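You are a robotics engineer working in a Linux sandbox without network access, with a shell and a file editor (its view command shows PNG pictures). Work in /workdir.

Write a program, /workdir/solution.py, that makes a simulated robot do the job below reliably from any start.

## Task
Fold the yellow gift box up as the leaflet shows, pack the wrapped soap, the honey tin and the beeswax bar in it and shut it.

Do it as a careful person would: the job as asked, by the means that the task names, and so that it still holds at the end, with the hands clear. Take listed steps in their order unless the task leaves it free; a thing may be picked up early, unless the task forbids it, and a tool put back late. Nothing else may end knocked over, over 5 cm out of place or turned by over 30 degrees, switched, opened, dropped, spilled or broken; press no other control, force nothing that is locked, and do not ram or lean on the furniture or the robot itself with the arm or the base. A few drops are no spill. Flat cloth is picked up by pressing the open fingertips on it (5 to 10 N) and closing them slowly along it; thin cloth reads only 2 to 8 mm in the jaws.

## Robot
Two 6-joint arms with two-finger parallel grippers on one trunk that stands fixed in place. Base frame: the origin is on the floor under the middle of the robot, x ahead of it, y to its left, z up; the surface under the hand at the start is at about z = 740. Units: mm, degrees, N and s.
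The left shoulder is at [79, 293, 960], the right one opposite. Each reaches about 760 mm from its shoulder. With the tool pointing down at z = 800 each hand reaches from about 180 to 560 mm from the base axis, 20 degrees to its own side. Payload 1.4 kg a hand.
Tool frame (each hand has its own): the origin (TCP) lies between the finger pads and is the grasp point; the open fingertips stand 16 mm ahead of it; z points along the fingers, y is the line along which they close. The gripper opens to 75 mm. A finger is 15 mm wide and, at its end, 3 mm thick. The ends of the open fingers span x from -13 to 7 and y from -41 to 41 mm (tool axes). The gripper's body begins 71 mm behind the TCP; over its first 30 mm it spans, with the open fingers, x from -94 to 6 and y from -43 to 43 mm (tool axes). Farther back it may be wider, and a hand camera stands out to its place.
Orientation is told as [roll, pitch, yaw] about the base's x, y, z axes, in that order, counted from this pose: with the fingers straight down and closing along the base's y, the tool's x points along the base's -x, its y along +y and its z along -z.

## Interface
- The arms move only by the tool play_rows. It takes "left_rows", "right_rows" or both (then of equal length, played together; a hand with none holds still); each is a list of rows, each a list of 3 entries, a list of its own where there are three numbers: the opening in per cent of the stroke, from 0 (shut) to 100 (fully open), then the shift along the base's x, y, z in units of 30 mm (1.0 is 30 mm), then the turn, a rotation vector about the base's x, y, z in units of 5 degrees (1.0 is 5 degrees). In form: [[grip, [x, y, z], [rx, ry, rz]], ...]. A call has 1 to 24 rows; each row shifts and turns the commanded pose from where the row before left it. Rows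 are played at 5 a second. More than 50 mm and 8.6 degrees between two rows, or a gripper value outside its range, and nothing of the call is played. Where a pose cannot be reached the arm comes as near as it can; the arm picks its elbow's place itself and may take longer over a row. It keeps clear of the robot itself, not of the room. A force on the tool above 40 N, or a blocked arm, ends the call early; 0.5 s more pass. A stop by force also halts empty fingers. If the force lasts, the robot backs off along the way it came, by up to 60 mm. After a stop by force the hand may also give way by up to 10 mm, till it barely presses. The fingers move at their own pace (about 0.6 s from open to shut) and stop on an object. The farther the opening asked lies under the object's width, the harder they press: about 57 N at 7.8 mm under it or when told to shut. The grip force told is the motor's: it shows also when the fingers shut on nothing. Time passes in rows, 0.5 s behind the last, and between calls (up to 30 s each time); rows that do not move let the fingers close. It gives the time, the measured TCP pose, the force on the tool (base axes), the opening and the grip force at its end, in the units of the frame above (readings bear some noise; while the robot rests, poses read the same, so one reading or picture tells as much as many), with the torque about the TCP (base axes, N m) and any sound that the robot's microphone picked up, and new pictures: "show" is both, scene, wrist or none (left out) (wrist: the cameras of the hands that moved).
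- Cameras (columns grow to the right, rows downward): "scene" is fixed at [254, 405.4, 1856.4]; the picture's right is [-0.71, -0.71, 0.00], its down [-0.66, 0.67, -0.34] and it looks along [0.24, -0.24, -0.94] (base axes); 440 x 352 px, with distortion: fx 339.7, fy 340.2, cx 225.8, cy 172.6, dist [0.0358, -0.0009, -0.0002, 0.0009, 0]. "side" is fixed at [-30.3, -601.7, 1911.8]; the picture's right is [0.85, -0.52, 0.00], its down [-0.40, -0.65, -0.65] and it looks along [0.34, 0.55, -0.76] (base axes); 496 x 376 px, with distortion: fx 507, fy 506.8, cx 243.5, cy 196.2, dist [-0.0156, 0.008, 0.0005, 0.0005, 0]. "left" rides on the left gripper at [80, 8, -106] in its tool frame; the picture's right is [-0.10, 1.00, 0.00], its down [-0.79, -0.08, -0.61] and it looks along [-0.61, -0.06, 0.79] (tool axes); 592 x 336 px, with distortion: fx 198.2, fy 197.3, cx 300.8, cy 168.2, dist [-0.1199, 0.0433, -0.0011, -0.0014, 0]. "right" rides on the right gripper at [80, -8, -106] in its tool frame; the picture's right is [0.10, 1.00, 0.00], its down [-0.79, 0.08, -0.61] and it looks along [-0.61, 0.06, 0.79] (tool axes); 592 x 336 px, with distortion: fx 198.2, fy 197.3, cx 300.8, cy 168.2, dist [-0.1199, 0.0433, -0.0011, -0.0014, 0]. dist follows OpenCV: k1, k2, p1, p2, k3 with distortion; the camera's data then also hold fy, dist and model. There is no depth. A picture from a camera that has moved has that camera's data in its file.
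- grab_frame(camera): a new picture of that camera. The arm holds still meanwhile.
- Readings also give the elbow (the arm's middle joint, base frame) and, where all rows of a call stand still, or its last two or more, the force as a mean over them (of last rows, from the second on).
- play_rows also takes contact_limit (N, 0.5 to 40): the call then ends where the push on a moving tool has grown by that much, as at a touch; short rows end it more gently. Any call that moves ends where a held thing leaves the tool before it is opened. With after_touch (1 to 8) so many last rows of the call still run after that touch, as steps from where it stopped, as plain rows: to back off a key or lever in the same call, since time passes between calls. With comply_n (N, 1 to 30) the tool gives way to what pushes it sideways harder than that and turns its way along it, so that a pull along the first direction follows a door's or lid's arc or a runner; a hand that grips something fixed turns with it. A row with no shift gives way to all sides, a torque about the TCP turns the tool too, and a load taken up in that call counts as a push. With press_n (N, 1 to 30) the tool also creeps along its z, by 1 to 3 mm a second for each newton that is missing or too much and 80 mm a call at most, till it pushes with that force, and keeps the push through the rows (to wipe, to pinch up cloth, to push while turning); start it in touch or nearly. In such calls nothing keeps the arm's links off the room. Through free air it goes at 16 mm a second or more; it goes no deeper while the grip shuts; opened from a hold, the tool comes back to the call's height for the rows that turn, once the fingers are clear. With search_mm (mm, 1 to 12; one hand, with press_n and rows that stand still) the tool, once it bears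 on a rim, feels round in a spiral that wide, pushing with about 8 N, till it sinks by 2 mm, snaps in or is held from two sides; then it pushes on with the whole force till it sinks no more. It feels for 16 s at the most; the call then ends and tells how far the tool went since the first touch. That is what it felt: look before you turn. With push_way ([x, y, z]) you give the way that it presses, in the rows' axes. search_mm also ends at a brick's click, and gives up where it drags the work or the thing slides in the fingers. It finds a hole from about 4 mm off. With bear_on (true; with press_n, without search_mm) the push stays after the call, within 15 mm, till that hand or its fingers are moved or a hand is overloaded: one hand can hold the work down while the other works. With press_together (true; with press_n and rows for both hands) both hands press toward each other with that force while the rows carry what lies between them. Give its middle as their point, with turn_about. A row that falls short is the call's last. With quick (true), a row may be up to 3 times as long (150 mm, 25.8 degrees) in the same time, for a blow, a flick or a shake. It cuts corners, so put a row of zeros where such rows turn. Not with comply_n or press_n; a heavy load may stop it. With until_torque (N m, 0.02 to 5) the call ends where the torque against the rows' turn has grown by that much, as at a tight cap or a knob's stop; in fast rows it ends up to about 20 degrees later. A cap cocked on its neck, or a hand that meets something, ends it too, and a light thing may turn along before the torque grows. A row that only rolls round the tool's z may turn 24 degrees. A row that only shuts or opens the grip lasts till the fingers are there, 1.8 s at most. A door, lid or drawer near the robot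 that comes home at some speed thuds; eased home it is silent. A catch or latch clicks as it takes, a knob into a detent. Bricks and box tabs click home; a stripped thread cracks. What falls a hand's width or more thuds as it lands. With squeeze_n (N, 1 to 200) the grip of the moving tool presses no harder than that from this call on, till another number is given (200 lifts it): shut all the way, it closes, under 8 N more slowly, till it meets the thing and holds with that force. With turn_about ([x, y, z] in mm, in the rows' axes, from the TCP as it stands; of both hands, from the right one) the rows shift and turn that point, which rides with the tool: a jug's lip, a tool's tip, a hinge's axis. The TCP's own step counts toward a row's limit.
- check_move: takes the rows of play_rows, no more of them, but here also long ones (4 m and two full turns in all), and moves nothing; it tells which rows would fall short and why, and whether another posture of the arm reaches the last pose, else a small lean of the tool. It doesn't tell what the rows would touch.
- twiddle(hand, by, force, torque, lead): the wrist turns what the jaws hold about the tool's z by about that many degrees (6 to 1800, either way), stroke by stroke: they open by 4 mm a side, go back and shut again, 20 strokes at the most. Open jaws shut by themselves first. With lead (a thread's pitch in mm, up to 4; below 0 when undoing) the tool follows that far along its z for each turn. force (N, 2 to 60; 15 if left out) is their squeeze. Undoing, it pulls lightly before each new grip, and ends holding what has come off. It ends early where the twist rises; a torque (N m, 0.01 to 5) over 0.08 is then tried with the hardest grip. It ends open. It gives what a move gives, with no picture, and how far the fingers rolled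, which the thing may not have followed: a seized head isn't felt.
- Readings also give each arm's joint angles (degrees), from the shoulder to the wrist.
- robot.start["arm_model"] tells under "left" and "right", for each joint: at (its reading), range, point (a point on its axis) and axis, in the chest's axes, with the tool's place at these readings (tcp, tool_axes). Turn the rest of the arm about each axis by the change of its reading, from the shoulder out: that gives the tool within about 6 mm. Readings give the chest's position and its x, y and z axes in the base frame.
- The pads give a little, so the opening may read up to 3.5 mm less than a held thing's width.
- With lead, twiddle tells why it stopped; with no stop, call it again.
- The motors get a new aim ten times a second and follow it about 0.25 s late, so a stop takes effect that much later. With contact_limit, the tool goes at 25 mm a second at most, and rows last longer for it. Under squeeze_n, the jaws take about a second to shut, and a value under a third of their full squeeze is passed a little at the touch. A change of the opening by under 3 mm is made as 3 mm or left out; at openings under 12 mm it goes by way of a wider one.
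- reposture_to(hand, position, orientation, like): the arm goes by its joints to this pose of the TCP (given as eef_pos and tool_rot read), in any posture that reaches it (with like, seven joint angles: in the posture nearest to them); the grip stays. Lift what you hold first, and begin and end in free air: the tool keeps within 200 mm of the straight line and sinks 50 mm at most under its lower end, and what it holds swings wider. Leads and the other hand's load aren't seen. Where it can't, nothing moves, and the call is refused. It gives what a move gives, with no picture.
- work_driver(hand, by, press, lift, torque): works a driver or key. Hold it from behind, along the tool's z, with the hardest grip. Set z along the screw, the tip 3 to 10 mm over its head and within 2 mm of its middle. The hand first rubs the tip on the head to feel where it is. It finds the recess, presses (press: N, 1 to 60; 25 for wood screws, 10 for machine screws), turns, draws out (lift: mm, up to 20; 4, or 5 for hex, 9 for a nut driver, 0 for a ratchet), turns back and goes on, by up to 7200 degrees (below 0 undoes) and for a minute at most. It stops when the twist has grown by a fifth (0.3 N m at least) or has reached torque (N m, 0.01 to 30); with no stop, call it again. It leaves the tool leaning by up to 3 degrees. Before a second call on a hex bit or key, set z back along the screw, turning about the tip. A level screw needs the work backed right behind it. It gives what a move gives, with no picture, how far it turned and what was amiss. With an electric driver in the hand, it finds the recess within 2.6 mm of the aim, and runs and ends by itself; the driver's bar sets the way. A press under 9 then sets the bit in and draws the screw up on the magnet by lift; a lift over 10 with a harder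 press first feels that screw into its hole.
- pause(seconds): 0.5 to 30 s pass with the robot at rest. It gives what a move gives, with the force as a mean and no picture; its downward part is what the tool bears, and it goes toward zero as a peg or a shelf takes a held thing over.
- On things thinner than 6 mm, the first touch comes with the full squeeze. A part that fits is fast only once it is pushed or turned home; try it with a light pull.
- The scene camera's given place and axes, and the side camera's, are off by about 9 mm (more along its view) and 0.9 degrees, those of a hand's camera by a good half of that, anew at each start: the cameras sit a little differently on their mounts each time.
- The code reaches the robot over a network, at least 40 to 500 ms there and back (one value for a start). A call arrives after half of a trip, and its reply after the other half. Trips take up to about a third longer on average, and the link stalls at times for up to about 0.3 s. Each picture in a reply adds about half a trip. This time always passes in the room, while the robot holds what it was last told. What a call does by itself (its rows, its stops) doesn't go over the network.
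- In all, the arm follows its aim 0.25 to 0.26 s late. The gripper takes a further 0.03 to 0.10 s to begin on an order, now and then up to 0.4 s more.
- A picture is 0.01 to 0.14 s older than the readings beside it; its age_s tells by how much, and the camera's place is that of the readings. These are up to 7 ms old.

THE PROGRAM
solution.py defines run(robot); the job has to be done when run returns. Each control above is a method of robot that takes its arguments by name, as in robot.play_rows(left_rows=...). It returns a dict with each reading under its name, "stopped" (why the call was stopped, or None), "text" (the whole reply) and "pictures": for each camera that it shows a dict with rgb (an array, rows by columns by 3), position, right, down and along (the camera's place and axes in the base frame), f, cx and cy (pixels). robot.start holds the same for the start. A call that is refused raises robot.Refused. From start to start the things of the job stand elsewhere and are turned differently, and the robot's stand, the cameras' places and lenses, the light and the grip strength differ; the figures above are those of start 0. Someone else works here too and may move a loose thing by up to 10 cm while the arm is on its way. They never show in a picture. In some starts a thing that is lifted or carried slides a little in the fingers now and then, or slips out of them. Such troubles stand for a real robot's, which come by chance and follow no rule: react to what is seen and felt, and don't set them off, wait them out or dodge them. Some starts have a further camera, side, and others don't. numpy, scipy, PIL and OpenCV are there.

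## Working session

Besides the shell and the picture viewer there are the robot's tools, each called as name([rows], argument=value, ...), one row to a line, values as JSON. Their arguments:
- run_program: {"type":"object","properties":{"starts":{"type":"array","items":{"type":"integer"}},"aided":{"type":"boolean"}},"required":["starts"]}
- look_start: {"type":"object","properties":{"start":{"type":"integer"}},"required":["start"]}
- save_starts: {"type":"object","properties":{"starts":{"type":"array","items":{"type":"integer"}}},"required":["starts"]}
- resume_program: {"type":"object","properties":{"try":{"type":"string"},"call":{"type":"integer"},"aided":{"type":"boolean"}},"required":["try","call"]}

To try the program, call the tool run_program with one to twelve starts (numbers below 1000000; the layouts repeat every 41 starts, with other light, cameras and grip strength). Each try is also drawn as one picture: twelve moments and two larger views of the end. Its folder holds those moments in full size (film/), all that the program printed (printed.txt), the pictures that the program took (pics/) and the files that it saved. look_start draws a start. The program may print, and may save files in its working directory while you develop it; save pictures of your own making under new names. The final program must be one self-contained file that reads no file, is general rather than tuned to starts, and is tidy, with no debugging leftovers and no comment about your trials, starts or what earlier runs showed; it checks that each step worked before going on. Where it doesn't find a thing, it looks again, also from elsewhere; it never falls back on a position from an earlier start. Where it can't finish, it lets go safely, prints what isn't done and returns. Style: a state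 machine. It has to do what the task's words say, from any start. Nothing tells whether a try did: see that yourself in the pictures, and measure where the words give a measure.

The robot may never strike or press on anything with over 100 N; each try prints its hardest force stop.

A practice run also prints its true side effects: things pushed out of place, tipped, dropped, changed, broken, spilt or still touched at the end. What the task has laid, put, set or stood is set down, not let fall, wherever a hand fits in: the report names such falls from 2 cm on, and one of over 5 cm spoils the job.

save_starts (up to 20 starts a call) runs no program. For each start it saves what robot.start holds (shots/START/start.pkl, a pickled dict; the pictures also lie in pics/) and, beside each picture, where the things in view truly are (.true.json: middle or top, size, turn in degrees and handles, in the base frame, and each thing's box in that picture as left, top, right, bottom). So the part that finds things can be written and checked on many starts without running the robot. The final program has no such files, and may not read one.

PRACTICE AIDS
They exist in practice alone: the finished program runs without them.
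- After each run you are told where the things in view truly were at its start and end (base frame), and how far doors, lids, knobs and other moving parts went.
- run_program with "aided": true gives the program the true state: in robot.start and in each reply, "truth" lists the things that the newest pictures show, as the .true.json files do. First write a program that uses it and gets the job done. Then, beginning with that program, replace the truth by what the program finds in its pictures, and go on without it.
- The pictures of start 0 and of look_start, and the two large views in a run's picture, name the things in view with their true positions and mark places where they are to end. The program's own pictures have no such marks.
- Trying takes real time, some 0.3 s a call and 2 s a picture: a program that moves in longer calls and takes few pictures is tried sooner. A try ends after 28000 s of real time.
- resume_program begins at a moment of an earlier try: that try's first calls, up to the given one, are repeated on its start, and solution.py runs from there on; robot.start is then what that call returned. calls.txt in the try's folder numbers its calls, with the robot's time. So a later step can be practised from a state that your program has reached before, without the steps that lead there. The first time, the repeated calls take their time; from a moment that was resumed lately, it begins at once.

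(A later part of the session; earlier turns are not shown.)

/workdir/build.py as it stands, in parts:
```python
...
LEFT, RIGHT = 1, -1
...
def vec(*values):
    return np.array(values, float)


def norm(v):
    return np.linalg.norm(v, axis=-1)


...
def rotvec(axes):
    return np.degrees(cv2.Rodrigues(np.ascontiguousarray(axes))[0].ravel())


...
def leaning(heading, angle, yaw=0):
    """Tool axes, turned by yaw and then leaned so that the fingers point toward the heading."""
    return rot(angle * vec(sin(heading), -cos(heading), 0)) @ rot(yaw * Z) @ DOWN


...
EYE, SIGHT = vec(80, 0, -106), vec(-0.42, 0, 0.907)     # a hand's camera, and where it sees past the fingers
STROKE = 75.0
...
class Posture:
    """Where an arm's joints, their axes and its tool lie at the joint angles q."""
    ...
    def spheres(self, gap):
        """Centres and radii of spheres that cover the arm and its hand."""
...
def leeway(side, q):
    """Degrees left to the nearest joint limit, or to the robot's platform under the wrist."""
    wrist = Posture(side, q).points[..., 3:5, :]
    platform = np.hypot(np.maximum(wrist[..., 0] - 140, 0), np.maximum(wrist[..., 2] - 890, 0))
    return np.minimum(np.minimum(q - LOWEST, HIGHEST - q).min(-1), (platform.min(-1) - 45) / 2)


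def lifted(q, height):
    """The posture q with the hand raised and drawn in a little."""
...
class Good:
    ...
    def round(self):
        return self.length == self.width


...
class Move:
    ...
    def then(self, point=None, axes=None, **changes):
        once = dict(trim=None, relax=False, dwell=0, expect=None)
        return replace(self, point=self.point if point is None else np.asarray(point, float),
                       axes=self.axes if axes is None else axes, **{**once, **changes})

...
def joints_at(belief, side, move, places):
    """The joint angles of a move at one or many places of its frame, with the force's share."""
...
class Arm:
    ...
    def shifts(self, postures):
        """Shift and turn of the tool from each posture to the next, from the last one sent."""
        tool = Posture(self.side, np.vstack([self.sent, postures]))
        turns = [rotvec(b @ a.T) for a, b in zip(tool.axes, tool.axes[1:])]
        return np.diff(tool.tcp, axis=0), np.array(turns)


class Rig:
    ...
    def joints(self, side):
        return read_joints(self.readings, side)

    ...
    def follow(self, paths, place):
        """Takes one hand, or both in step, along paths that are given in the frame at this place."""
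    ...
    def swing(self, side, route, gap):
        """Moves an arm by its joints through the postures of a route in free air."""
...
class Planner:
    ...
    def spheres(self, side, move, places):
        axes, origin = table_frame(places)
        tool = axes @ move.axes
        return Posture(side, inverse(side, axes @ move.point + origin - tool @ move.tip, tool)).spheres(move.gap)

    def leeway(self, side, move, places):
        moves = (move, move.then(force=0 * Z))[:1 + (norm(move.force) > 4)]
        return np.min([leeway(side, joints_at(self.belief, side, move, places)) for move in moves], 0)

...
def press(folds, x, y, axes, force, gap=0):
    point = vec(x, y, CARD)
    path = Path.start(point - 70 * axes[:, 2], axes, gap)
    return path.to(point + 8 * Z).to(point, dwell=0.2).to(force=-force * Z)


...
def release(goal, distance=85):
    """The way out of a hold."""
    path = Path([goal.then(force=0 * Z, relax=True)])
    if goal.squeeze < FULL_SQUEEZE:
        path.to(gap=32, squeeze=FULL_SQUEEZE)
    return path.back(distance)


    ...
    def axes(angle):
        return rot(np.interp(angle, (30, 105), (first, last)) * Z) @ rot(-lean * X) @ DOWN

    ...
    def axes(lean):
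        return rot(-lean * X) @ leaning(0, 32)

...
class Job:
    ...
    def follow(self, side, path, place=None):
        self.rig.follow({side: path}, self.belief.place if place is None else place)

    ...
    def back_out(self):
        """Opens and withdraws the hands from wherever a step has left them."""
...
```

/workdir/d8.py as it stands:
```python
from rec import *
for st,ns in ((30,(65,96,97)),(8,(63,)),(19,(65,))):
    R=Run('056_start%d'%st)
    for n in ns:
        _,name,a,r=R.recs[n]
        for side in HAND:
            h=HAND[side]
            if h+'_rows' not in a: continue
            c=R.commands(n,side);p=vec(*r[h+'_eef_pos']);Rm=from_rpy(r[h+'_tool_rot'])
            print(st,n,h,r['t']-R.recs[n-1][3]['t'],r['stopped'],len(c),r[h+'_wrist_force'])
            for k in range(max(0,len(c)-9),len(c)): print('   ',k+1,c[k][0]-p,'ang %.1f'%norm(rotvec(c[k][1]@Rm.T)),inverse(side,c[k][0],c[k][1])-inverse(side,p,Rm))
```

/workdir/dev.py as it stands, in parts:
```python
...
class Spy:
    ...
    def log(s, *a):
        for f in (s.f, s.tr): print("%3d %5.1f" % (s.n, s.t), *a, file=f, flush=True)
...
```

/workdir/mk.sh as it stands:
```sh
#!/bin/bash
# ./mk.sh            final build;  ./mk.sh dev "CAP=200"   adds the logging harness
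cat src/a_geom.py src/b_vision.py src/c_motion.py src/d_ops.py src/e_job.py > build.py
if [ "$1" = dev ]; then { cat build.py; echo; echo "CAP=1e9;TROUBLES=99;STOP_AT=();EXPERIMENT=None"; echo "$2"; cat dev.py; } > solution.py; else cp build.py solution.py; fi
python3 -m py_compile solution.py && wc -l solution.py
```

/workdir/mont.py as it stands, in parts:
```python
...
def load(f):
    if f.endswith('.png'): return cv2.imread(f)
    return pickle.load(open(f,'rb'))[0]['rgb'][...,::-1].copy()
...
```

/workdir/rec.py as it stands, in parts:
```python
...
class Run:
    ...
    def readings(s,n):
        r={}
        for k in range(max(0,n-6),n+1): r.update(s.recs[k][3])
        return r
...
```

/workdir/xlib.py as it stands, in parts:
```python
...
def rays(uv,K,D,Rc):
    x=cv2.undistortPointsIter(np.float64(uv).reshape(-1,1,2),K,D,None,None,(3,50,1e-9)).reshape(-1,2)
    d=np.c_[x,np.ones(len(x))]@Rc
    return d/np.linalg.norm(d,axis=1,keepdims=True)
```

```bash
cd /workdir && sed -i "s/r\['t'\]-R.recs\[n-1\]\[3\]\['t'\],//" d8.py && python3 d8.py; grep -n "hold(y" e*.py | cut -c1-170 | tail -8
```

```text
30 65 right None 12 [0.4, -0.8, 21.1]
    4 [ 6.4  4.7 15.6] ang 2.1 [-0.1 -1.3 -0.4 -0.4  0.6 -0.4]
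    5 [6.4 4.7 7.6] ang 2.1 [-0.  -0.2 -0.5 -1.4  0.6 -0.4]
    6 [6.4 4.7 7.6] ang 2.1 [-0.  -0.2 -0.5 -1.4  0.6 -0.4]
    7 [ -5.2  -7.1 -16.3] ang 2.4 [-0.   1.1  0.6  0.4 -1.5  0.6]
    8 [-14.9 -17.9 -36.9] ang 6.3 [-0.   2.5  1.4  1.8 -3.5  1.1]
    9 [-25.5 -29.3 -56.5] ang 10.2 [-0.   3.9  2.1  3.3 -5.6  1.7]
    10 [-36.9 -41.4 -75.2] ang 14.2 [-0.   5.3  2.9  4.7 -7.7  2.3]
    11 [-49.2 -54.1 -92.7] ang 18.1 [-0.   6.6  3.7  6.1 -9.8  2.9]
    12 [ -62.3  -67.3 -109.1] ang 22.1 [ -0.    8.    4.4   7.6 -11.9   3.5]
30 96 left None 11 [3.5, 1.5, 16.8]
    3 [-4.9  6.2 29. ] ang 1.3 [ 1.2 -3.2 -0.6  4.9 -1.  -0.8]
    4 [-1.3 -2.8 10.4] ang 1.2 [ 0.  -1.1 -0.1  1.7 -0.9  0.5]
    5 [-1.4 -2.7  2.4] ang 1.2 [ 0.1 -0.1  0.1  0.5 -0.9  0.5]
    6 [-1.4 -2.7  2.4] ang 1.2 [ 0.1 -0.1  0.1  0.5 -0.9  0.5]
    7 [ -7.9   1.6 -10.2] ang 1.9 [ 0.1  0.9  0.6  0.1  1.1 -0.2]
    8 [-14.6   5.  -22. ] ang 3.9 [ 0.1  2.   1.1 -0.3  2.8 -0.6]
    9 [-21.7   8.5 -33.6] ang 5.9 [ 0.1  3.1  1.6 -0.7  4.6 -1. ]
    10 [-29.   11.9 -44.9] ang 8.0 [ 0.1  4.2  2.1 -1.1  6.3 -1.4]
    11 [-36.7  15.3 -55.8] ang 10.1 [ 0.1  5.3  2.6 -1.6  8.1 -1.8]
30 97 right None 19 [-0.6, -6.2, 9.9]
    11 [ 79.5 -40.9   8.2] ang 30.3 [-20.5   3.9 -12.7  11.1  31.7 -23.5]
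    12 [ 69.1 -35.2   9.4] ang 25.7 [-18.2   2.2 -10.5  10.7  28.3 -19.4]
    13 [ 58.6 -29.5  10.5] ang 21.2 [-15.8   0.6  -8.4  10.3  24.9 -15.3]
    14 [ 48.2 -23.9  11.5] ang 16.7 [-13.2  -0.7  -6.6   9.8  21.3 -11.3]
    15 [ 37.7 -18.3  12.5] ang 12.3 [-10.6  -1.9  -5.    9.2  17.7  -7.3]
    16 [ 24.  -11.5   8.6] ang 8.4 [-7.4 -2.2 -3.3  7.8 13.5 -3.5]
    17 [10.2 -4.9  4.3] ang 5.7 [-4.2 -2.1 -1.9  6.5  9.2  0.3]
    18 [ -9.5   1.3 -15.4] ang 7.2 [-1.3 -0.1 -0.8  5.3  6.8 -1. ]
    19 [-24.9   5.1 -34.6] ang 8.2 [ 1.   2.4 -0.1  3.6  4.4 -1.7]
8 63 right stopped in row 12 (right hand): the arm was blocked; the commanded pose is now the measured one 12 [-0.9, -1.1, 1.8]
    4 [2.9 0.4 5.6] ang 0.9 [ 0.1 -0.7 -0.9  1.9 -0.7  0.6]
    5 [ 2.8  0.4 -2.4] ang 0.9 [ 0.1  0.5 -1.   0.8 -0.8  0.6]
    6 [ 2.8  0.4 -2.4] ang 0.9 [ 0.1  0.5 -1.   0.8 -0.8  0.6]
    7 [-11.1 -13.9 -28.3] ang 5.6 [ 0.1  1.9  0.2  3.5 -2.3  1.5]
    8 [-23.1 -27.  -50. ] ang 10.1 [ 0.1  3.2  1.   5.8 -3.9  2. ]
    9 [-36.3 -40.9 -70.5] ang 14.7 [ 0.1  4.6  1.8  8.  -5.4  2.6]
    10 [-50.4 -55.6 -89.5] ang 19.3 [ 0.1  6.   2.6 10.3 -7.   3.1]
    11 [ -65.5  -70.9 -107. ] ang 23.8 [ 0.1  7.4  3.4 12.6 -8.5  3.6]
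    12 [ -81.3  -86.9 -122.9] ang 28.4 [  0.1   8.7   4.2  14.9 -10.1   4.2]
19 65 right stopped in row 12 (right hand): the arm was blocked; the commanded pose is now the measured one 12 [-7.5, -7.5, 3.9]
    4 [-5.  -5.4  4.5] ang 3.4 [ 0.1 -0.7 -2.1  6.2 -0.5  0.3]
    5 [-4.3 -4.6 -2.5] ang 3.1 [ 0.1  0.5 -2.6  5.2 -0.5  0.3]
    6 [-4.3 -4.6 -2.5] ang 3.1 [ 0.1  0.5 -2.6  5.2 -0.5  0.3]
    7 [-18.2 -22.4 -43.1] ang 9.6 [ 0.1  2.3 -1.1  8.5 -1.6  1.4]
    8 [-32.  -40.1 -77.9] ang 15.4 [ 0.1  4.  -0.1 11.4 -2.8  2. ]
    9 [ -47.5  -59.4 -110.4] ang 21.3 [ 0.1  5.8  1.  14.3 -3.9  2.7]
    10 [ -64.6  -80.3 -140.6] ang 27.1 [ 0.1  7.6  2.1 17.2 -5.   3.3]
    11 [ -83.  -102.5 -168.1] ang 33.0 [ 0.1  9.4  3.2 20.2 -6.1  4. ]
    12 [-102.6 -125.8 -192.9] ang 38.8 [ 0.1 11.2  4.3 23.1 -7.3  4.7]
e20.py:6:    hold(y,'right',(10,-130),tilt(85,35,0),N=20);y.setbox()
e22.py:6:    earhold(y,1,56,73)
e26.py:3:    p,R=wallhold(y,-1);carry(y,'right',(420,100,10));letgo(y,'right',100);y.by('right',[0,-100,0])
e26.py:5:    p,R=wallhold(y,-1);carry(y,'right',(420,150,33));y.to('right',p,F=-6*Z)
e26.py:7:    y.by('right',[0,-150,40]);p,R=wallhold(y,1);y.to('left',F=-6*Z)
e27.py:4:    y.by('right',[0,-150,40]);p,R=wallhold(y,1);y.to('left',F=-6*Z)
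e9.py:10:    hold(y,'right',(28,-25),tilt(85,45,0));y.setbox()
e9.py:17:    unhold(y,'right');y.st('end')
```

```bash
cd /workdir && cat > x1.py <<'E'
def EXPERIMENT(job):
    rig, B = job.rig, job.belief
    seed = int(abs(rig.readings["left_eef_pos"][0] * 10 + rig.readings["right_eef_pos"][1] * 70 + SPY.place[0]))
    rnd = np.random.default_rng(seed)
    rig.swing(RIGHT, [lifted(rig.arms[RIGHT].aim, 50), vec(-70, -10, 100, 80, 0, 0)], STROKE)
    out = []
    q0 = rig.arms[LEFT].sent
    q = rnd.uniform((-75, -86, 95, -86, -86, -116), (100, 45, 173, 86, 86, 116), (200000, 6))
    arm = Posture(LEFT, q); c, r = arm.spheres(STROKE)
    near = (c[:, 6:, 0] - r[6:]).min(1)
    good = (arm.tcp[:, 2] > 735) & (arm.axes[:, 2, 2] < -0.3) & (near < 190) & (near > 20)
    for k, q1 in enumerate(q[good][:260]):
        qs = q0 + np.r_[np.linspace(0, .4, 5)[1:], np.linspace(.4, 1, 21)[1:]][:, None] * (q1 - q0)
        gap = (0, 100)[k % 2]
        rows = [[gap, (s / 30).round(5).tolist(), (t / 5).round(5).tolist()] for s, t in zip(*rig.arms[LEFT].shifts(qs))]
        try:
            text = SPY.r.check_move(left_rows=rows)["text"]
        except SPY.r.Refused as e:
            text = "REFUSED %s" % e
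        out.append((qs, gap, text))
        if k % 20 == 19: pickle.dump(out, open("rays.pkl", "wb"))
    rig.swing(LEFT, [lifted(q0, 20)], 0)
    for heading, lean in rnd.permutation([(-20, 45), (-100, 45), (0, 15), (60, 45), (-60, 50)])[:2]:
        path = press({}, 0, 0, leaning(heading, lean), 6)
        try:
            place = vec(*SPY.place[:2], 0)
            rig.swing(LEFT, [joints_at(B, LEFT, path[0], place)], 0)
            rig.follow({LEFT: path}, place)
            for f in range(8, 31, 2):
                rig.follow({LEFT: [path[-1].then(force=-f * Z, dwell=0.4)]}, place)
                a, b = Posture(LEFT, rig.arms[LEFT].sent), Posture(LEFT, rig.joints(LEFT))
                SPY.log(heading, lean, f, "%.0f mm %.1f deg" % (norm(a.tcp - b.tcp), norm(rotvec(a.axes @ b.axes.T))), rig.arms[LEFT].sent - rig.joints(LEFT), rig.readings["left_wrist_force"])
            rig.follow({LEFT: release(path[-1])}, place)
        except Trouble as t:
            SPY.log(t); job.engaged.add(LEFT)
            try: job.back_out()
            except Trouble as t: SPY.log(t)
E
./mk.sh dev "$(cat x1.py)"
```

```text
2328 solution.py
```

run_program(starts=[0,19,30], aided=true)

```text
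start 0: the program ran to its end; ended at 101 s after 292 calls; force stops 0; side effects: none; picture: runs/057_start0/film.png
truly, at the start (base frame, mm): yellow gift box middle [371.0, 201.0, 741.0], turned -100.0 degrees; wrapped soap middle [510.0, -228.0, 756.0], turned -108.0 degrees; yellow gift box inside top [375.0, 200.0, 743.0], turned -100.0 degrees; honey tin middle [338.0, -181.0, 757.0], turned -105.0 degrees; beeswax bar middle [425.0, -204.0, 756.0], turned -101.0 degrees; goods board middle [425.0, -204.0, 744.0], turned -105.0 degrees; yellow gift box front wall middle [284.0, 216.0, 741.0], turned to 0.0 degrees (shut 90.0, open 0.0); yellow gift box back wall middle [458.0, 186.0, 741.0], turned to -0.0 degrees (shut 90.0, open 0.0); yellow gift box right outer wall middle [349.0, 78.0, 741.0], turned to -0.0 degrees (shut 90.0, open 0.0); yellow gift box right front ear middle [267.0, 110.0, 741.0], turned to -0.0 degrees (shut 90.0, open 0.0); yellow gift box right back ear middle [437.0, 80.0, 741.0], turned to 0.0 degrees (shut 90.0, open 0.0); yellow gift box left front ear middle [304.0, 322.0, 741.0], turned to -0.0 degrees (shut 90.0, open 0.0); yellow gift box left outer wall middle [392.0, 324.0, 741.0], turned to -0.0 degrees (shut 90.0, open 0.0); yellow gift box right wall top middle [342.0, 39.0, 741.0], turned to 0.0 degrees (shut 90.0, open 0.0); yellow gift box left back ear middle [474.0, 292.0, 741.0], turned to 0.0 degrees (shut 90.0, open 0.0); yellow gift box left wall top middle [399.0, 363.0, 741.0], turned to 0.0 degrees (shut 90.0, open 0.0)
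truly, at the end (base frame, mm): yellow gift box middle [371.0, 200.0, 741.0], turned -100.0 degrees; wrapped soap middle [510.0, -228.0, 756.0], turned -108.0 degrees; yellow gift box inside top [375.0, 199.0, 743.0], turned -100.0 degrees; honey tin middle [338.0, -181.0, 757.0], turned -105.0 degrees; beeswax bar middle [425.0, -204.0, 756.0], turned -101.0 degrees; yellow gift box left outer wall middle [392.0, 323.0, 742.0], turned to 0.0 degrees (shut 90.0, open 0.0); yellow gift box left back ear middle [474.0, 291.0, 742.0], turned to 0.0 degrees (shut 90.0, open 0.0); yellow gift box left wall top middle [399.0, 362.0, 742.0], turned to -0.0 degrees (shut 90.0, open 0.0); yellow gift box left front ear middle [304.0, 321.0, 742.0], turned to 0.0 degrees (shut 90.0, open 0.0); yellow gift box back wall middle [457.0, 185.0, 741.0], turned to 0.0 degrees (shut 90.0, open 0.0); yellow gift box front wall middle [284.0, 215.0, 742.0], turned to 0.0 degrees (shut 90.0, open 0.0); yellow gift box left inner wall middle [405.0, 401.0, 742.0], turned to -0.0 degrees (shut 90.0, open 0.0); yellow gift box left lid wing middle [559.0, 272.0, 742.0], turned to 0.0 degrees (shut 90.0, open 0.0); yellow gift box lid middle [542.0, 170.0, 741.0], turned to -0.0 degrees (shut 90.0, open 0.0); yellow gift box right outer wall middle [349.0, 77.0, 742.0], turned to 0.0 degrees (shut 90.0, open 0.0); yellow gift box right back ear middle [437.0, 79.0, 742.0], turned to 0.0 degrees (shut 90.0, open 0.0)
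truly, parts that move: yellow gift box front wall turns from 90 (shut) to 0 (open) degrees: 0 at the start, 0 to 0 on the way, 0 at the end; yellow gift box back wall turns from 90 (shut) to 0 (open) degrees: -0 at the start, -0 to -0 on the way, 0 at the end; yellow gift box right outer wall turns from 90 (shut) to 0 (open) degrees: -0 at the start, -0 to -0 on the way, 0 at the end; yellow gift box right front ear turns from 90 (shut) to 0 (open) degrees: -0 at the start, -0 to -0 on the way, 0 at the end; yellow gift box right back ear turns from 90 (shut) to 0 (open) degrees: 0 at the start, 0 to 0 on the way, 0 at the end; yellow gift box left front ear turns from 90 (shut) to 0 (open) degrees: -0 at the start, -0 to -0 on the way, 0 at the end; yellow gift box left outer wall turns from 90 (shut) to 0 (open) degrees: -0 at the start, -0 to -0 on the way, 0 at the end; yellow gift box right wall top turns from 90 (shut) to 0 (open) degrees: 0 at the start, 0 to 0 on the way, -0 at the end
t 101 in <function Spy.__getattr__.<locals>.f at 0x7f1f4c3fb420>

start 19: the program ran to its end; ended at 73 s after 292 calls; force stops 0; side effects: none; picture: runs/057_start19/film.png
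truly, at the start (base frame, mm): yellow gift box middle [496.0, 274.0, 741.0], turned -118.0 degrees; wrapped soap middle [424.0, -158.0, 756.0], turned 77.0 degrees; yellow gift box inside top [500.0, 272.0, 743.0], turned -118.0 degrees; honey tin middle [599.0, -190.0, 757.0], turned 80.0 degrees; beeswax bar middle [510.0, -173.0, 756.0], turned 84.0 degrees; yellow gift box right front ear middle [370.0, 219.0, 741.0], turned to -0.0 degrees (shut 90.0, open 0.0); yellow gift box right inner wall middle [401.0, 94.0, 741.0], turned to 0.0 degrees (shut 90.0, open 0.0); yellow gift box right wall top middle [419.0, 128.0, 741.0], turned to 0.0 degrees (shut 90.0, open 0.0); yellow gift box right outer wall middle [438.0, 163.0, 741.0], turned to -0.0 degrees (shut 90.0, open 0.0); yellow gift box front wall middle [419.0, 315.0, 741.0], turned to 0.0 degrees (shut 90.0, open 0.0); yellow gift box right back ear middle [522.0, 138.0, 741.0], turned to 0.0 degrees (shut 90.0, open 0.0); yellow gift box back wall middle [574.0, 232.0, 741.0], turned to -0.0 degrees (shut 90.0, open 0.0); yellow gift box left front ear middle [471.0, 409.0, 741.0], turned to -0.0 degrees (shut 90.0, open 0.0); yellow gift box right lid wing middle [601.0, 101.0, 741.0], turned to 0.0 degrees (shut 90.0, open 0.0); goods board middle [510.0, -173.0, 744.0], turned 80.0 degrees; yellow gift box left outer wall middle [555.0, 384.0, 741.0], turned to -0.0 degrees (shut 90.0, open 0.0)
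truly, at the end (base frame, mm): yellow gift box middle [496.0, 274.0, 742.0], turned -118.0 degrees; wrapped soap middle [424.0, -158.0, 756.0], turned 77.0 degrees; yellow gift box inside top [500.0, 272.0, 743.0], turned -118.0 degrees; honey tin middle [599.0, -190.0, 757.0], turned 80.0 degrees; beeswax bar middle [510.0, -173.0, 756.0], turned 84.0 degrees; yellow gift box front wall middle [419.0, 315.0, 742.0], turned to 0.0 degrees (shut 90.0, open 0.0); yellow gift box left front ear middle [471.0, 410.0, 742.0], turned to 0.0 degrees (shut 90.0, open 0.0); yellow gift box left outer wall middle [555.0, 385.0, 742.0], turned to 0.0 degrees (shut 90.0, open 0.0); yellow gift box left wall top middle [574.0, 420.0, 742.0], turned to -0.0 degrees (shut 90.0, open 0.0); yellow gift box right front ear middle [369.0, 220.0, 742.0], turned to 0.0 degrees (shut 90.0, open 0.0); yellow gift box back wall middle [574.0, 233.0, 742.0], turned to -0.0 degrees (shut 90.0, open 0.0); yellow gift box left back ear middle [623.0, 329.0, 742.0], turned to 0.0 degrees (shut 90.0, open 0.0); yellow gift box right outer wall middle [438.0, 164.0, 742.0], turned to -0.0 degrees (shut 90.0, open 0.0); yellow gift box left inner wall middle [592.0, 454.0, 742.0], turned to -0.0 degrees (shut 90.0, open 0.0); yellow gift box right back ear middle [522.0, 139.0, 742.0], turned to 0.0 degrees (shut 90.0, open 0.0); yellow gift box right wall top middle [419.0, 129.0, 742.0], turned to -0.0 degrees (shut 90.0, open 0.0)
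truly, parts that move: yellow gift box right front ear turns from 90 (shut) to 0 (open) degrees: -0 at the start, -0 to -0 on the way, 0 at the end; yellow gift box right inner wall turns from 90 (shut) to 0 (open) degrees: 0 at the start, 0 to 0 on the way, -0 at the end; yellow gift box right wall top turns from 90 (shut) to 0 (open) degrees: 0 at the start, 0 to 0 on the way, -0 at the end; yellow gift box right outer wall turns from 90 (shut) to 0 (open) degrees: -0 at the start, -0 to -0 on the way, -0 at the end; yellow gift box front wall turns from 90 (shut) to 0 (open) degrees: 0 at the start, 0 to 0 on the way, 0 at the end; yellow gift box right back ear turns from 90 (shut) to 0 (open) degrees: 0 at the start, 0 to 0 on the way, 0 at the end; yellow gift box back wall turns from 90 (shut) to 0 (open) degrees: -0 at the start, -0 to -0 on the way, -0 at the end; yellow gift box left front ear turns from 90 (shut) to 0 (open) degrees: -0 at the start, -0 to -0 on the way, 0 at the end
t 73 in <function Spy.__getattr__.<locals>.f at 0x7f46df0207c0>

start 30: the program ran to its end; ended at 80 s after 290 calls; force stops 0; side effects: none; picture: runs/057_start30/film.png
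truly, at the start (base frame, mm): yellow gift box middle [453.0, 84.0, 741.0], turned -92.0 degrees; wrapped soap middle [560.0, -246.0, 756.0], turned 22.0 degrees; yellow gift box inside top [457.0, 84.0, 743.0], turned -92.0 degrees; honey tin middle [636.0, -407.0, 757.0], turned 25.0 degrees; beeswax bar middle [598.0, -325.0, 756.0], turned 29.0 degrees; yellow gift box right front ear middle [362.0, -20.0, 741.0], turned to -0.0 degrees (shut 90.0, open 0.0); yellow gift box front wall middle [365.0, 88.0, 741.0], turned to 0.0 degrees (shut 90.0, open 0.0); yellow gift box right inner wall middle [444.0, -120.0, 741.0], turned to 0.0 degrees (shut 90.0, open 0.0); yellow gift box left front ear middle [371.0, 195.0, 741.0], turned to -0.0 degrees (shut 90.0, open 0.0); yellow gift box right outer wall middle [447.0, -41.0, 741.0], turned to -0.0 degrees (shut 90.0, open 0.0); yellow gift box right wall top middle [446.0, -81.0, 741.0], turned to 0.0 degrees (shut 90.0, open 0.0); yellow gift box left outer wall middle [458.0, 209.0, 741.0], turned to -0.0 degrees (shut 90.0, open 0.0); yellow gift box right back ear middle [535.0, -27.0, 741.0], turned to 0.0 degrees (shut 90.0, open 0.0); yellow gift box back wall middle [541.0, 80.0, 741.0], turned to -0.0 degrees (shut 90.0, open 0.0); yellow gift box left wall top middle [460.0, 249.0, 741.0], turned to 0.0 degrees (shut 90.0, open 0.0); goods board middle [598.0, -325.0, 744.0], turned 25.0 degrees
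truly, at the end (base frame, mm): yellow gift box middle [453.0, 84.0, 742.0], turned -92.0 degrees; wrapped soap middle [560.0, -246.0, 756.0], turned 22.0 degrees; yellow gift box inside top [457.0, 84.0, 743.0], turned -92.0 degrees; honey tin middle [636.0, -407.0, 757.0], turned 25.0 degrees; beeswax bar middle [598.0, -325.0, 756.0], turned 29.0 degrees; yellow gift box left front ear middle [371.0, 195.0, 742.0], turned to 0.0 degrees (shut 90.0, open 0.0); yellow gift box left outer wall middle [458.0, 209.0, 742.0], turned to 0.0 degrees (shut 90.0, open 0.0); yellow gift box front wall middle [365.0, 88.0, 741.0], turned to 0.0 degrees (shut 90.0, open 0.0); yellow gift box left wall top middle [459.0, 249.0, 742.0], turned to 0.0 degrees (shut 90.0, open 0.0); yellow gift box left inner wall middle [461.0, 288.0, 742.0], turned to 0.0 degrees (shut 90.0, open 0.0); yellow gift box left back ear middle [544.0, 188.0, 742.0], turned to 0.0 degrees (shut 90.0, open 0.0); yellow gift box back wall middle [541.0, 80.0, 742.0], turned to -0.0 degrees (shut 90.0, open 0.0); yellow gift box right front ear middle [362.0, -20.0, 742.0], turned to 0.0 degrees (shut 90.0, open 0.0); yellow gift box right outer wall middle [447.0, -41.0, 742.0], turned to 0.0 degrees (shut 90.0, open 0.0); yellow gift box left lid wing middle [630.0, 181.0, 742.0], turned to 0.0 degrees (shut 90.0, open 0.0); yellow gift box right back ear middle [535.0, -27.0, 742.0], turned to 0.0 degrees (shut 90.0, open 0.0)
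truly, parts that move: yellow gift box right front ear turns from 90 (shut) to 0 (open) degrees: -0 at the start, -0 to -0 on the way, 0 at the end; yellow gift box front wall turns from 90 (shut) to 0 (open) degrees: 0 at the start, 0 to 0 on the way, 0 at the end; yellow gift box right inner wall turns from 90 (shut) to 0 (open) degrees: 0 at the start, 0 to 0 on the way, 0 at the end; yellow gift box left front ear turns from 90 (shut) to 0 (open) degrees: -0 at the start, -0 to -0 on the way, 0 at the end; yellow gift box right outer wall turns from 90 (shut) to 0 (open) degrees: -0 at the start, -0 to -0 on the way, 0 at the end; yellow gift box right wall top turns from 90 (shut) to 0 (open) degrees: 0 at the start, 0 to 0 on the way, -0 at the end; yellow gift box left outer wall turns from 90 (shut) to 0 (open) degrees: -0 at the start, -0 to -0 on the way, 0 at the end; yellow gift box right back ear turns from 90 (shut) to 0 (open) degrees: 0 at the start, 0 to 0 on the way, 0 at the end
t 80 in <function Spy.__getattr__.<locals>.f at 0x7fe4cb9c7ce0>
```

```bash
cd /workdir; cat runs/057_*/log.txt | cut -c1-150 | awk '!/ (8|10|12) [0-9]+ mm/' ; python3 - <<'E'
import pickle,glob,collections,re
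C=collections.Counter()
for f in glob.glob('runs/057_*/rays.pkl'):
    o=pickle.load(open(f,'rb'))
    for qs,g,t in o: C[re.sub(r'[0-9.]+','#',t)[:150]]+=1
    ex=[t for _,_,t in o if 'body' in t]
print(ex[0][:900]);print(ex[3][:900])
for k,v in C.most_common(8): print(v,k)
E
```

```text
  8  63.5 0 15 14 42 mm 7.1 deg [-0.1  3.3  2.   1.8 -0.3  0. ] [-0.4, -0.9, 14.7]
  9  64.8 0 15 16 47 mm 8.0 deg [ 0.   3.7  2.2  2.2 -0.3  0.1] [-0.6, 0.6, 16.1]
 10  66.0 0 15 18 52 mm 9.0 deg [-0.1  4.1  2.3  2.6 -0.3  0.1] [-0.4, -0.1, 18.8]
 11  67.3 0 15 20 57 mm 9.9 deg [ 0.2  4.5  2.5  2.8 -0.4  0.1] [1.0, -0.9, 20.6]
 12  68.7 0 15 22 62 mm 10.7 deg [ 0.2  4.9  2.8  3.  -0.5  0.1] [0.1, 1.4, 21.8]
 13  70.0 0 15 24 66 mm 11.4 deg [ 0.   5.4  2.9  3.1 -0.5  0.2] [-0.3, 0.1, 23.6]
 14  71.3 0 15 26 70 mm 12.1 deg [-0.   5.7  3.2  3.2 -0.4  0.2] [-0.2, 0.4, 25.1]
 15  72.6 0 15 28 74 mm 12.7 deg [ 0.1  5.9  3.6  3.2 -0.5  0.2] [-0.2, -0.2, 25.6]
 16  73.9 0 15 30 78 mm 13.4 deg [ 0.1  6.1  3.9  3.4 -0.6  0.2] [0.1, -0.5, 26.5]
 23  87.2 -100 45 14 50 mm 9.9 deg [-0.2  3.6  1.1 -6.1  9.3 -2.3] [-0.1, 0.0, 15.9]
 24  88.5 -100 45 16 56 mm 11.4 deg [-0.2  3.9  1.2 -7.  10.6 -2.6] [0.8, 1.0, 17.4]
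 25  89.8 -100 45 18 62 mm 12.7 deg [-0.2  4.2  1.5 -8.  11.8 -2.8] [-0.8, 0.1, 20.2]
 26  91.1 -100 45 20 68 mm 14.2 deg [-0.2  4.6  1.5 -8.6 13.2 -3.1] [1.4, 0.9, 20.7]
 27  92.4 -100 45 22 74 mm 15.6 deg [-0.2  5.   1.7 -9.4 14.4 -3.5] [0.5, 0.5, 22.9]
 28  93.7 -100 45 24 80 mm 17.0 deg [ -0.2   5.3   1.9 -10.3  15.8  -3.7] [-0.9, 0.6, 24.9]
 29  95.0 -100 45 26 86 mm 18.3 deg [ -0.1   5.7   1.9 -11.   17.   -4. ] [0.1, 0.4, 26.3]
 30  96.3 -100 45 28 91 mm 19.7 deg [ -0.1   6.1   2.  -11.8  18.3  -4.4] [2.0, 1.2, 28.2]
 31  97.5 -100 45 30 97 mm 21.1 deg [ -0.2   6.3   2.4 -13.   19.6  -4.6] [1.5, -0.4, 28.9]
  8  37.7 60 45 14 62 mm 10.4 deg [ 0.3  4.2  2.4 -0.7 -9.2  2.4] [1.6, -2.6, 15.7]
  9  38.9 60 45 16 70 mm 11.8 deg [  0.3   4.6   2.8  -0.8 -10.5   2.7] [-0.3, -1.3, 16.3]
 10  40.1 60 45 18 78 mm 13.3 deg [  0.4   5.1   3.1  -0.8 -11.8   2.9] [2.4, 0.0, 17.9]
 11  41.3 60 45 20 86 mm 14.7 deg [  0.3   5.7   3.3  -0.7 -13.    3.2] [0.3, -0.6, 20.0]
 12  42.5 60 45 22 94 mm 16.3 deg [  0.3   6.3   3.3  -0.2 -14.3   3.6] [-0.7, -0.4, 22.5]
 13  43.7 60 45 24 100 mm 17.6 deg [  0.3   6.8   3.3  -0.3 -15.6   3.8] [3.4, -2.0, 22.9]
 14  44.9 60 45 26 108 mm 18.8 deg [  0.2   7.4   3.7  -0.4 -16.5   4.2] [4.1, -0.9, 24.7]
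 15  46.2 60 45 28 115 mm 20.1 deg [  0.1   7.8   4.   -0.4 -17.6   4.5] [0.7, -1.4, 27.5]
 16  47.4 60 45 30 123 mm 21.6 deg [  0.2   8.3   4.3  -0.3 -18.9   4.8] [2.8, -1.5, 29.2]
 23  60.8 -60 50 14 68 mm 11.6 deg [-0.2  4.5  2.1  1.5  9.6 -2.9] [-1.1, 0.2, 15.2]
 24  62.0 -60 50 16 76 mm 13.3 deg [-0.2  4.9  2.4  1.8 11.1 -3.2] [-0.3, 1.2, 17.2]
 25  63.2 -60 50 18 85 mm 14.7 deg [-0.3  5.2  3.3  1.3 12.4 -3.4] [0.6, 0.1, 18.5]
 26  64.4 -60 50 20 93 mm 16.3 deg [-0.2  5.7  3.6  1.5 13.8 -3.8] [0.1, 0.6, 20.5]
 27  65.6 -60 50 22 100 mm 17.9 deg [-0.2  6.1  3.5  2.2 15.  -4.2] [1.8, 0.8, 20.9]
 28  66.8 -60 50 24 107 mm 19.4 deg [-0.3  6.6  3.7  2.5 16.3 -4.5] [2.5, 2.1, 22.9]
 29  68.0 -60 50 26 115 mm 21.1 deg [-0.3  7.3  3.6  3.  17.7 -4.8] [1.7, 1.8, 24.3]
 30  69.1 -60 50 28 124 mm 22.7 deg [-0.2  7.9  3.8  3.3 19.  -5.4] [0.4, 1.7, 27.5]
 31  70.3 -60 50 30 131 mm 24.0 deg [-0.3  8.1  4.4  3.1 20.2 -5.7] [2.4, 1.2, 27.8]
  8  49.4 -20 45 14 99 mm 18.3 deg [ 0.1  4.1  2.2 12.   0.2 -0.8] [-0.5, 0.4, 13.2]
  9  50.6 -20 45 16 112 mm 20.7 deg [ 0.2  4.6  2.7 13.2  0.2 -1. ] [-0.7, 0.6, 15.2]
 10  52.4 a move was cut short: stopped in row 3 (left hand): the arm was blocked (hand on something outside); the commanded pose is now the measured 
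 19  65.2 -60 50 14 78 mm 14.2 deg [-0.2  4.3  2.   7.4  6.5 -2.3] [-1.4, 0.5, 14.2]
 20  66.5 -60 50 16 88 mm 16.3 deg [-0.1  4.7  2.4  8.5  7.6 -2.5] [-1.9, 0.8, 16.3]
 21  67.7 -60 50 18 99 mm 18.4 deg [-0.1  5.2  2.7  9.5  8.6 -2.9] [-1.9, 1.6, 19.5]
 22  68.9 -60 50 20 110 mm 20.2 deg [-0.1  5.8  3.  10.5  9.4 -3.4] [-1.3, 0.1, 19.6]
 23  70.2 -60 50 22 118 mm 21.9 deg [-0.1  6.3  3.2 11.2 10.5 -3.7] [-0.9, 1.1, 20.7]
 24  71.4 -60 50 24 129 mm 24.0 deg [-0.1  6.8  3.6 12.2 11.7 -4.1] [-0.2, 0.1, 22.9]
 25  72.8 -60 50 26 139 mm 26.0 deg [-0.1  7.3  3.9 13.3 12.6 -4.4] [-0.9, 1.4, 24.8]
 26  74.0 -60 50 28 147 mm 27.7 deg [-0.2  7.4  4.3 14.3 13.6 -4.6] [-1.2, 0.2, 24.8]
 27  75.8 a move was cut short: stopped in row 3 (left hand): the arm was blocked; the commanded pose is now the measured one
left hand would fall short: row 23, 24 (row 23: the arm would meet the robot's body; short by 9.0 mm and 2.0 degrees; no clear posture reaches the last pose from here)
left hand would fall short: row 6, 7, 8, 9, 10, 11, 12, 13, 14, 15, 16, 17, 18, 19, 20, 21, 22, 23, 24 (row 6: the arm would meet the robot's body; short by 9.0 mm and 2.0 degrees; no clear posture reaches the last pose from here)
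554 every row is in reach
22 left hand would fall short: row #, #, # (row #: the arm would meet the robot's body; short by # mm and # degrees; no clear posture reaches the last po
20 left hand would fall short: row #, #, #, #, #, #, #, # (row #: the arm would meet the robot's body; short by # mm and # degrees; no clear posture reac
20 left hand would fall short: row #, #, #, # (row #: the arm would meet the robot's body; short by # mm and # degrees; no clear posture reaches the last
20 left hand would fall short: row #, #, #, #, #, # (row #: the arm would meet the robot's body; short by # mm and # degrees; no clear posture reaches th
19 left hand would fall short: row #, # (row #: the arm would meet the robot's body; short by # mm and # degrees; no clear posture reaches the last pose 
17 left hand would fall short: row #, #, #, #, #, #, # (row #: the arm would meet the robot's body; short by # mm and # degrees; no clear posture reaches
17 left hand would fall short: row #, #, #, #, #, #, #, #, # (row #: the arm would meet the robot's body; short by # mm and # degrees; no clear posture r
```

```bash
cd /workdir && cat > body.py <<'E'
from rec import *
import re
free,hit=[],[]
for f in glob.glob('runs/057_*/rays.pkl'):
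    for qs,g,t in pickle.load(open(f,'rb')):
        m=re.search(r'\(row (\d+): ([^;]*); short by ([\d.]+) mm and ([\d.]+)',t)
        k=int(m[1])-1 if m else 24
        free+=[(*q,g) for q in qs[:k]]
        if m and 'body' in m[2]: hit.append((*qs[k],g,float(m[3]),float(m[4])))
        elif m: print(m[2])
free,hit=np.array(free),np.array(hit)
if __name__=='__main__':
    print(len(free),len(hit))
    A=Posture(LEFT,hit[:,:6]);cam=A.tcp+A.axes@EYE
    lw=leeway(LEFT,hit[:,:6])
    print('old leeway at hits',np.percentile(lw,[5,25,50,75,95]),'free<0:',(leeway(LEFT,free[:,:6])<0).mean())
    for i in np.argsort(hit[:,2])[::5]: print(hit[i].round(),A.points[i,3].round(),A.points[i,4].round(),A.tcp[i].round(),cam[i].round(),lw[i].round())
E
python3 body.py
```

```text
17137 226
old leeway at hits [ 2.6 15.1 24.3 31.7 40.2] free<0: 0.0018089513917255062
[-58.  31. 101.  38. -41. -53.   0.  13.   5.] [ 263.  -20. 1065.] [270. -31. 993.] [200. -74. 841.] [270.  35. 872.] 47.0
[-41.  35. 106.  77. -12.  81. 100.   8.   2.] [ 340.   53. 1024.] [306.  83. 966.] [181.  91. 848.] [191.   7. 950.] 11.0
[-59.  26. 111.  67. -11. -87. 100.   7.   4.] [ 240.    3. 1057.] [224.  29. 990.] [196.  97. 834.] [297. 120. 917.] 21.0
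[-59.  35. 113.  14. -26.  72. 100.   3.   0.] [243.   1. 998.] [254. -18. 928.] [174. -97. 797.] [122. -57. 913.] 38.0
[-59.  27. 119.  74.  16. -28. 100.   5.   4.] [ 228.   18. 1025.] [204.  58. 968.] [195. 202. 874.] [ 210.  191. 1005.] 14.0
[-30.  26. 120.  65. -13. -45.   0.   6.   2.] [ 340.  141. 1028.] [307. 160. 965.] [203. 209. 837.] [241. 279. 943.] 23.0
[-45.  16. 124.  39. -34.  -8.   0.   8.   4.] [ 269.   88. 1065.] [270.  88. 991.] [178.  55. 849.] [170. 160. 929.] 49.0
[-28.  28. 126.  59.  -3. -50.   0.   5.   2.] [ 330.  157. 1000.] [295. 176. 938.] [205. 251. 813.] [247. 304. 927.] 29.0
[ 55.  25. 127.  56. -30.   3.   0.   5.   3.] [ 233.  543. 1013.] [213. 515. 948.] [220. 379. 842.] [164. 387. 962.] 24.0
[-32.  22. 128.  60.  12. -11. 100.   6.   1.] [ 308.  143. 1021.] [276. 163. 957.] [199. 262. 840.] [184. 264. 971.] 28.0
[-41.  15. 129.  50. -18. -71.   0.   3.   2.] [ 271.  114. 1051.] [258. 126. 980.] [208. 155. 817.] [273. 237. 899.] 38.0
[  3.  39. 130.  52. -64. -52. 100.   3.   4.] [353. 318. 938.] [305. 315. 882.] [224. 176. 820.] [173. 296. 845.] 24.0
[-33.  -4. 131.  85.  31.  16. 100.   4.   1.] [ 255.  171. 1122.] [ 222.  193. 1060.] [166. 320. 958.] [ 108.  271. 1067.] 3.0
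[-40.  32. 132.  47.   5. -48. 100.  10.   4.] [281. 117. 968.] [252. 140. 904.] [200. 245. 778.] [239. 278. 900.] 34.0
[-30.   6. 132.  54. -12.  63.   0.  10.   2.] [ 281.  172. 1077.] [ 267.  180. 1005.] [185. 144. 858.] [153. 107. 982.] 34.0
[-39.  16. 133.  43.  -9.  57.   0.  10.   1.] [ 271.  131. 1036.] [259. 140. 964.] [178. 126. 812.] [131.  99. 933.] 42.0
[-38.  22. 134.  53.  20. -22. 100.   7.   3.] [ 275.  131. 1008.] [247. 153. 943.] [206. 276. 830.] [192. 278. 962.] 35.0
[-53.  -5. 135.  47.   1.  -2.   0.  11.   3.] [ 196.  121. 1111.] [ 198.  118. 1037.] [181. 150. 869.] [129. 217. 971.] 40.0
[-39.  30. 135.  12. -40.  74. 100.  10.   2.] [273. 130. 967.] [276. 128. 893.] [184.  22. 793.] [167.  48. 922.] 40.0
[ -5.  14. 136.  73.  34.  67. 100.  10.   2.] [ 317.  278. 1035.] [267. 282. 981.] [150. 353. 876.] [149. 232. 931.] 15.0
[-27.  21. 137.  35. -27.  91.   0.   7.   3.] [ 295.  180. 1001.] [280. 188. 929.] [202.  99. 804.] [219.  64. 931.] 27.0
[-46.  17. 137.  15.  31.  22.   0.   6.   2.] [ 240.  115. 1021.] [249. 104. 948.] [293. 161. 792.] [175. 169. 852.] 38.0
[-13.  22. 138.  49.  26. -30. 100.   8.   2.] [312. 244. 993.] [277. 252. 929.] [199. 365. 825.] [190. 355. 957.] 37.0
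[ 49.  22. 139.  27.  -2.  84.   0.   7.   2.] [226. 492. 990.] [219. 483. 917.] [237. 428. 755.] [299. 384. 864.] 19.0
[  9.   1. 141.  58. -18.  48.   0.  10.   3.] [ 279.  336. 1069.] [255. 332. 999.] [190. 239. 870.] [ 185.  213. 1000.] 30.0
[-17.  33. 142.  31.  20. -34.   0.  10.   2.] [296. 226. 945.] [265. 235. 878.] [197. 341. 760.] [189. 349. 892.] 33.0
[ 12.  26. 142.  32.  19.  21. 100.   8.   1.] [301. 351. 969.] [276. 346. 899.] [176. 366. 761.] [150. 297. 871.] 33.0
[ 67.   7. 142.  49. -54. -32.   0.   5.   3.] [ 148.  511. 1041.] [139. 489. 971.] [224. 375. 873.] [100. 367. 921.] 18.0
[-10. -11. 143.  69.   7. -67.   0.   6.   2.] [ 247.  266. 1099.] [ 221.  271. 1030.] [161. 344. 886.] [ 182.  400. 1005.] 19.0
[ -2.  26. 145.   5. -56. -12.   0.   5.   3.] [293. 294. 963.] [297. 293. 889.] [257. 162. 786.] [179. 261. 826.] 30.0
[-24.  22. 146.   9. -35.  14. 100.   5.   1.] [270. 205. 977.] [273. 204. 904.] [197. 124. 771.] [140. 198. 866.] 29.0
[-14.   7. 146.  40.  56.  27. 100.   6.   1.] [ 271.  248. 1031.] [255. 252. 959.] [224. 391. 861.] [137. 300. 905.] 29.0
[ 35. -21. 147.  65.  -2.  32. 100.  12.   3.] [ 192.  391. 1112.] [ 181.  384. 1040.] [144. 321. 884.] [ 127.  263. 1002.] 23.0
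[   1.    7.  147.   72.   43. -103.  100.   14.    6.] [ 274.  303. 1026.] [220. 302. 976.] [157. 446. 905.] [265. 433. 982.] 15.0
[ -6. -25. 148.  50. -29.  15. 100.   6.   1.] [ 206.  285. 1116.] [ 215.  284. 1043.] [182. 196. 899.] [ 96. 239. 991.] 27.0
[ 22.  -9. 149.  41.   2.  33. 100.   8.   2.] [ 229.  370. 1073.] [ 228.  369. 1000.] [198. 338. 833.] [156. 269. 938.] 26.0
[ 24.  23. 149.  21. -16.  52.   0.   4.   1.] [256. 389. 969.] [240. 382. 898.] [217. 285. 757.] [212. 248. 884.] 26.0
[-31.   0. 151.  51.  43. -19. 100.   9.   3.] [ 224.  203. 1038.] [200. 217. 970.] [195. 364. 881.] [138. 336. 998.] 24.0
[ -5.  -7. 153.  41.  41.  58.   0.  11.   2.] [ 233.  286. 1053.] [225. 286. 980.] [192. 371. 834.] [143. 254. 873.] 22.0
[-68. -15. 154.  -8.  -2. -36.   0.   4.   5.] [ 118.  154. 1068.] [ 139.  103. 1019.] [195.  16. 881.] [197. 148. 902.] 21.0
[-22.  -2. 155.  29.  32. -17.   0.  10.   1.] [ 223.  235. 1031.] [219. 237. 957.] [210. 346. 825.] [130. 339. 931.] 20.0
[ 15.  12. 158.  14.  20. -15.   0.  15.   1.] [232. 345. 987.] [227. 343. 913.] [160. 396. 764.] [ 96. 363. 875.] 17.0
[ 45.  32. 160. -57.  50. -32. 100.   5.   1.] [181. 419. 932.] [218. 456. 881.] [146. 585. 791.] [ 98. 463. 814.] 7.0
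[ 65.  -9. 162.  32. -54. 103.   0.   4.   4.] [ 120.  429. 1029.] [118. 424. 955.] [265. 360. 892.] [ 240.  403. 1015.] 10.0
[-11.  34. 167. -21.  33. -72.   0.   4.   1.] [195. 274. 928.] [195. 274. 854.] [206. 399. 736.] [182. 410. 866.] 5.0
[-15.   5. 171. -41.   1.  47. 100.   5.   2.] [176. 269. 983.] [226. 256. 931.] [312. 202. 792.] [188. 173. 828.] 4.0
```

```bash
cd /workdir && cat > body2.py <<'E'
from body import *
from scipy.optimize import minimize
def sph(d): return Posture(LEFT,d[:,:6]).spheres(d[:,6]*.75)
cf,r=sph(free);ch,_=sph(hit)
keep=(cf[:,8:,0]-r[8:]).min(1)<230;cf=cf[keep];print(len(cf))
def parts(c,p):
    c,rr=c[:,7:],r[7:]
    x1,y1,z0,z1,R,H,m,cx=p
    d=np.stack([c[...,0]-x1,np.abs(c[...,1])-y1,np.maximum(z0-c[...,2],c[...,2]-z1)],-1)
    box=norm(np.maximum(d,0))+np.minimum(d.max(-1),0)-rr
    e=np.stack([np.hypot(c[...,0]-cx,c[...,1]-300)-R,np.maximum(z1-c[...,2],c[...,2]-H)],-1)
    cyl=norm(np.maximum(e,0))+np.minimum(e.max(-1),0)-rr
    return box-m,cyl-m
def dist(c,p): return np.minimum(*[a.min(1) for a in parts(c,p)])
def loss(p):
    f,h=dist(cf,p),dist(ch,p)
    return np.logaddexp(0,-f/3).sum()+3*np.logaddexp(0,h/3).sum()
if __name__=='__main__':
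  for p0 in ([140,400,700,890,45,1000,20,60],[160,380,820,890,60,1000,5,60]):
    o=minimize(loss,p0,method='Powell',options=dict(xtol=.5,ftol=1e-3));p=o.x
    print(p,o.fun,'hit d pct',np.percentile(dist(ch,p),[0,10,50,90,97,100]),'free neg',(dist(cf,p)<0).sum(),np.percentile(dist(cf,p),[0,.5,1,2]))
  b,c=parts(ch,p);print(collections.Counter(zip(b.min(1)<c.min(1),np.minimum(b,c).argmin(1)+7)).most_common(20))
  d=dist(ch,p)
  for i in np.argsort(-d)[:14]: print(d[i].round(),hit[i].round(),Posture(LEFT,hit[i,:6]).tcp.round(),ch[i,np.minimum(b,c)[i].argmin()+7].round(),np.minimum(b,c)[i].argmin()+7)
E
python3 body2.py
```

```text
12634
[157.4 424.5 700.  847.   29.4 968.8  10.5  82.9] 1340.3997164214493 hit d pct [-35.4 -17.   -6.4  14.5  20.6  29. ] free neg 199 [-30.6  -7.2  -3.1   1.9]
[159.8 425.4 816.2 845.9  53.3 967.2  10.3  55.2] 1277.473523896251 hit d pct [-25.5 -17.1  -6.2  13.   20.4  28.9] free neg 209 [-23.   -7.2  -3.5   1.7]
[((np.True_, np.int64(29)), 44), ((np.True_, np.int64(35)), 32), ((np.True_, np.int64(27)), 16), ((np.False_, np.int64(28)), 14), ((np.True_, np.int64(23)), 14), ((np.True_, np.int64(28)), 14), ((np.True_, np.int64(31)), 13), ((np.True_, np.int64(37)), 8), ((np.True_, np.int64(11)), 7), ((np.False_, np.int64(27)), 7), ((np.True_, np.int64(40)), 6), ((np.True_, np.int64(22)), 6), ((np.True_, np.int64(34)), 5), ((np.True_, np.int64(18)), 5), ((np.True_, np.int64(36)), 5), ((np.False_, np.int64(29)), 5), ((np.True_, np.int64(19)), 3), ((np.True_, np.int64(38)), 3), ((np.False_, np.int64(35)), 3), ((np.True_, np.int64(30)), 2)]
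29.0 [-20.  10. 139.  73. -22.  38.   0.   6.   1.] [ 99. 191. 903.] [188. 239. 895.] 40
27.0 [-58.   8. 139. -12. -47. -77.   0.   4.   2.] [185. -81. 892.] [181. -87. 887.] 29
27.0 [-68. -15. 154.  -8.  -2. -36.   0.   4.   5.] [195.  16. 881.] [196.  11. 875.] 29
22.0 [-27.  21. 137.  35. -27.  91.   0.   7.   3.] [202.  99. 804.] [205. 109. 813.] 36
21.0 [-41.  15. 129.  50. -18. -71.   0.   3.   2.] [208. 155. 817.] [209. 148. 856.] 31
21.0 [-28.  28. 126.  59.  -3. -50.   0.   5.   2.] [205. 251. 813.] [199. 252. 807.] 29
21.0 [ -0.  20. 137.  48.  11.  54.   0.   7.   2.] [197. 296. 795.] [203. 300. 807.] 36
20.0 [ 29.  32. 128.  50.  39. -41.   0.  13.   2.] [156. 498. 832.] [206. 443. 876.] 22
19.0 [ 12.  18. 135.  71.  49.  13.   0.   4.   1.] [136. 437. 913.] [ 142.  328. 1002.] 27
19.0 [ 55.  25. 127.  56. -30.   3.   0.   5.   3.] [220. 379. 842.] [190. 446. 888.] 23
18.0 [-30.  26. 120.  65. -13. -45.   0.   6.   2.] [203. 209. 837.] [197. 209. 831.] 29
18.0 [-33.  -4. 131.  85.  31.  16. 100.   4.   1.] [166. 320. 958.] [146. 299. 930.] 29
18.0 [ 35.  22. 130.  58.  -8.  31.   0.   8.   2.] [201. 340. 832.] [197. 338. 826.] 35
18.0 [ 56. -17. 161.   6. -18. -68.   0.   5.   1.] [208. 495. 831.] [170. 450. 894.] 22
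```

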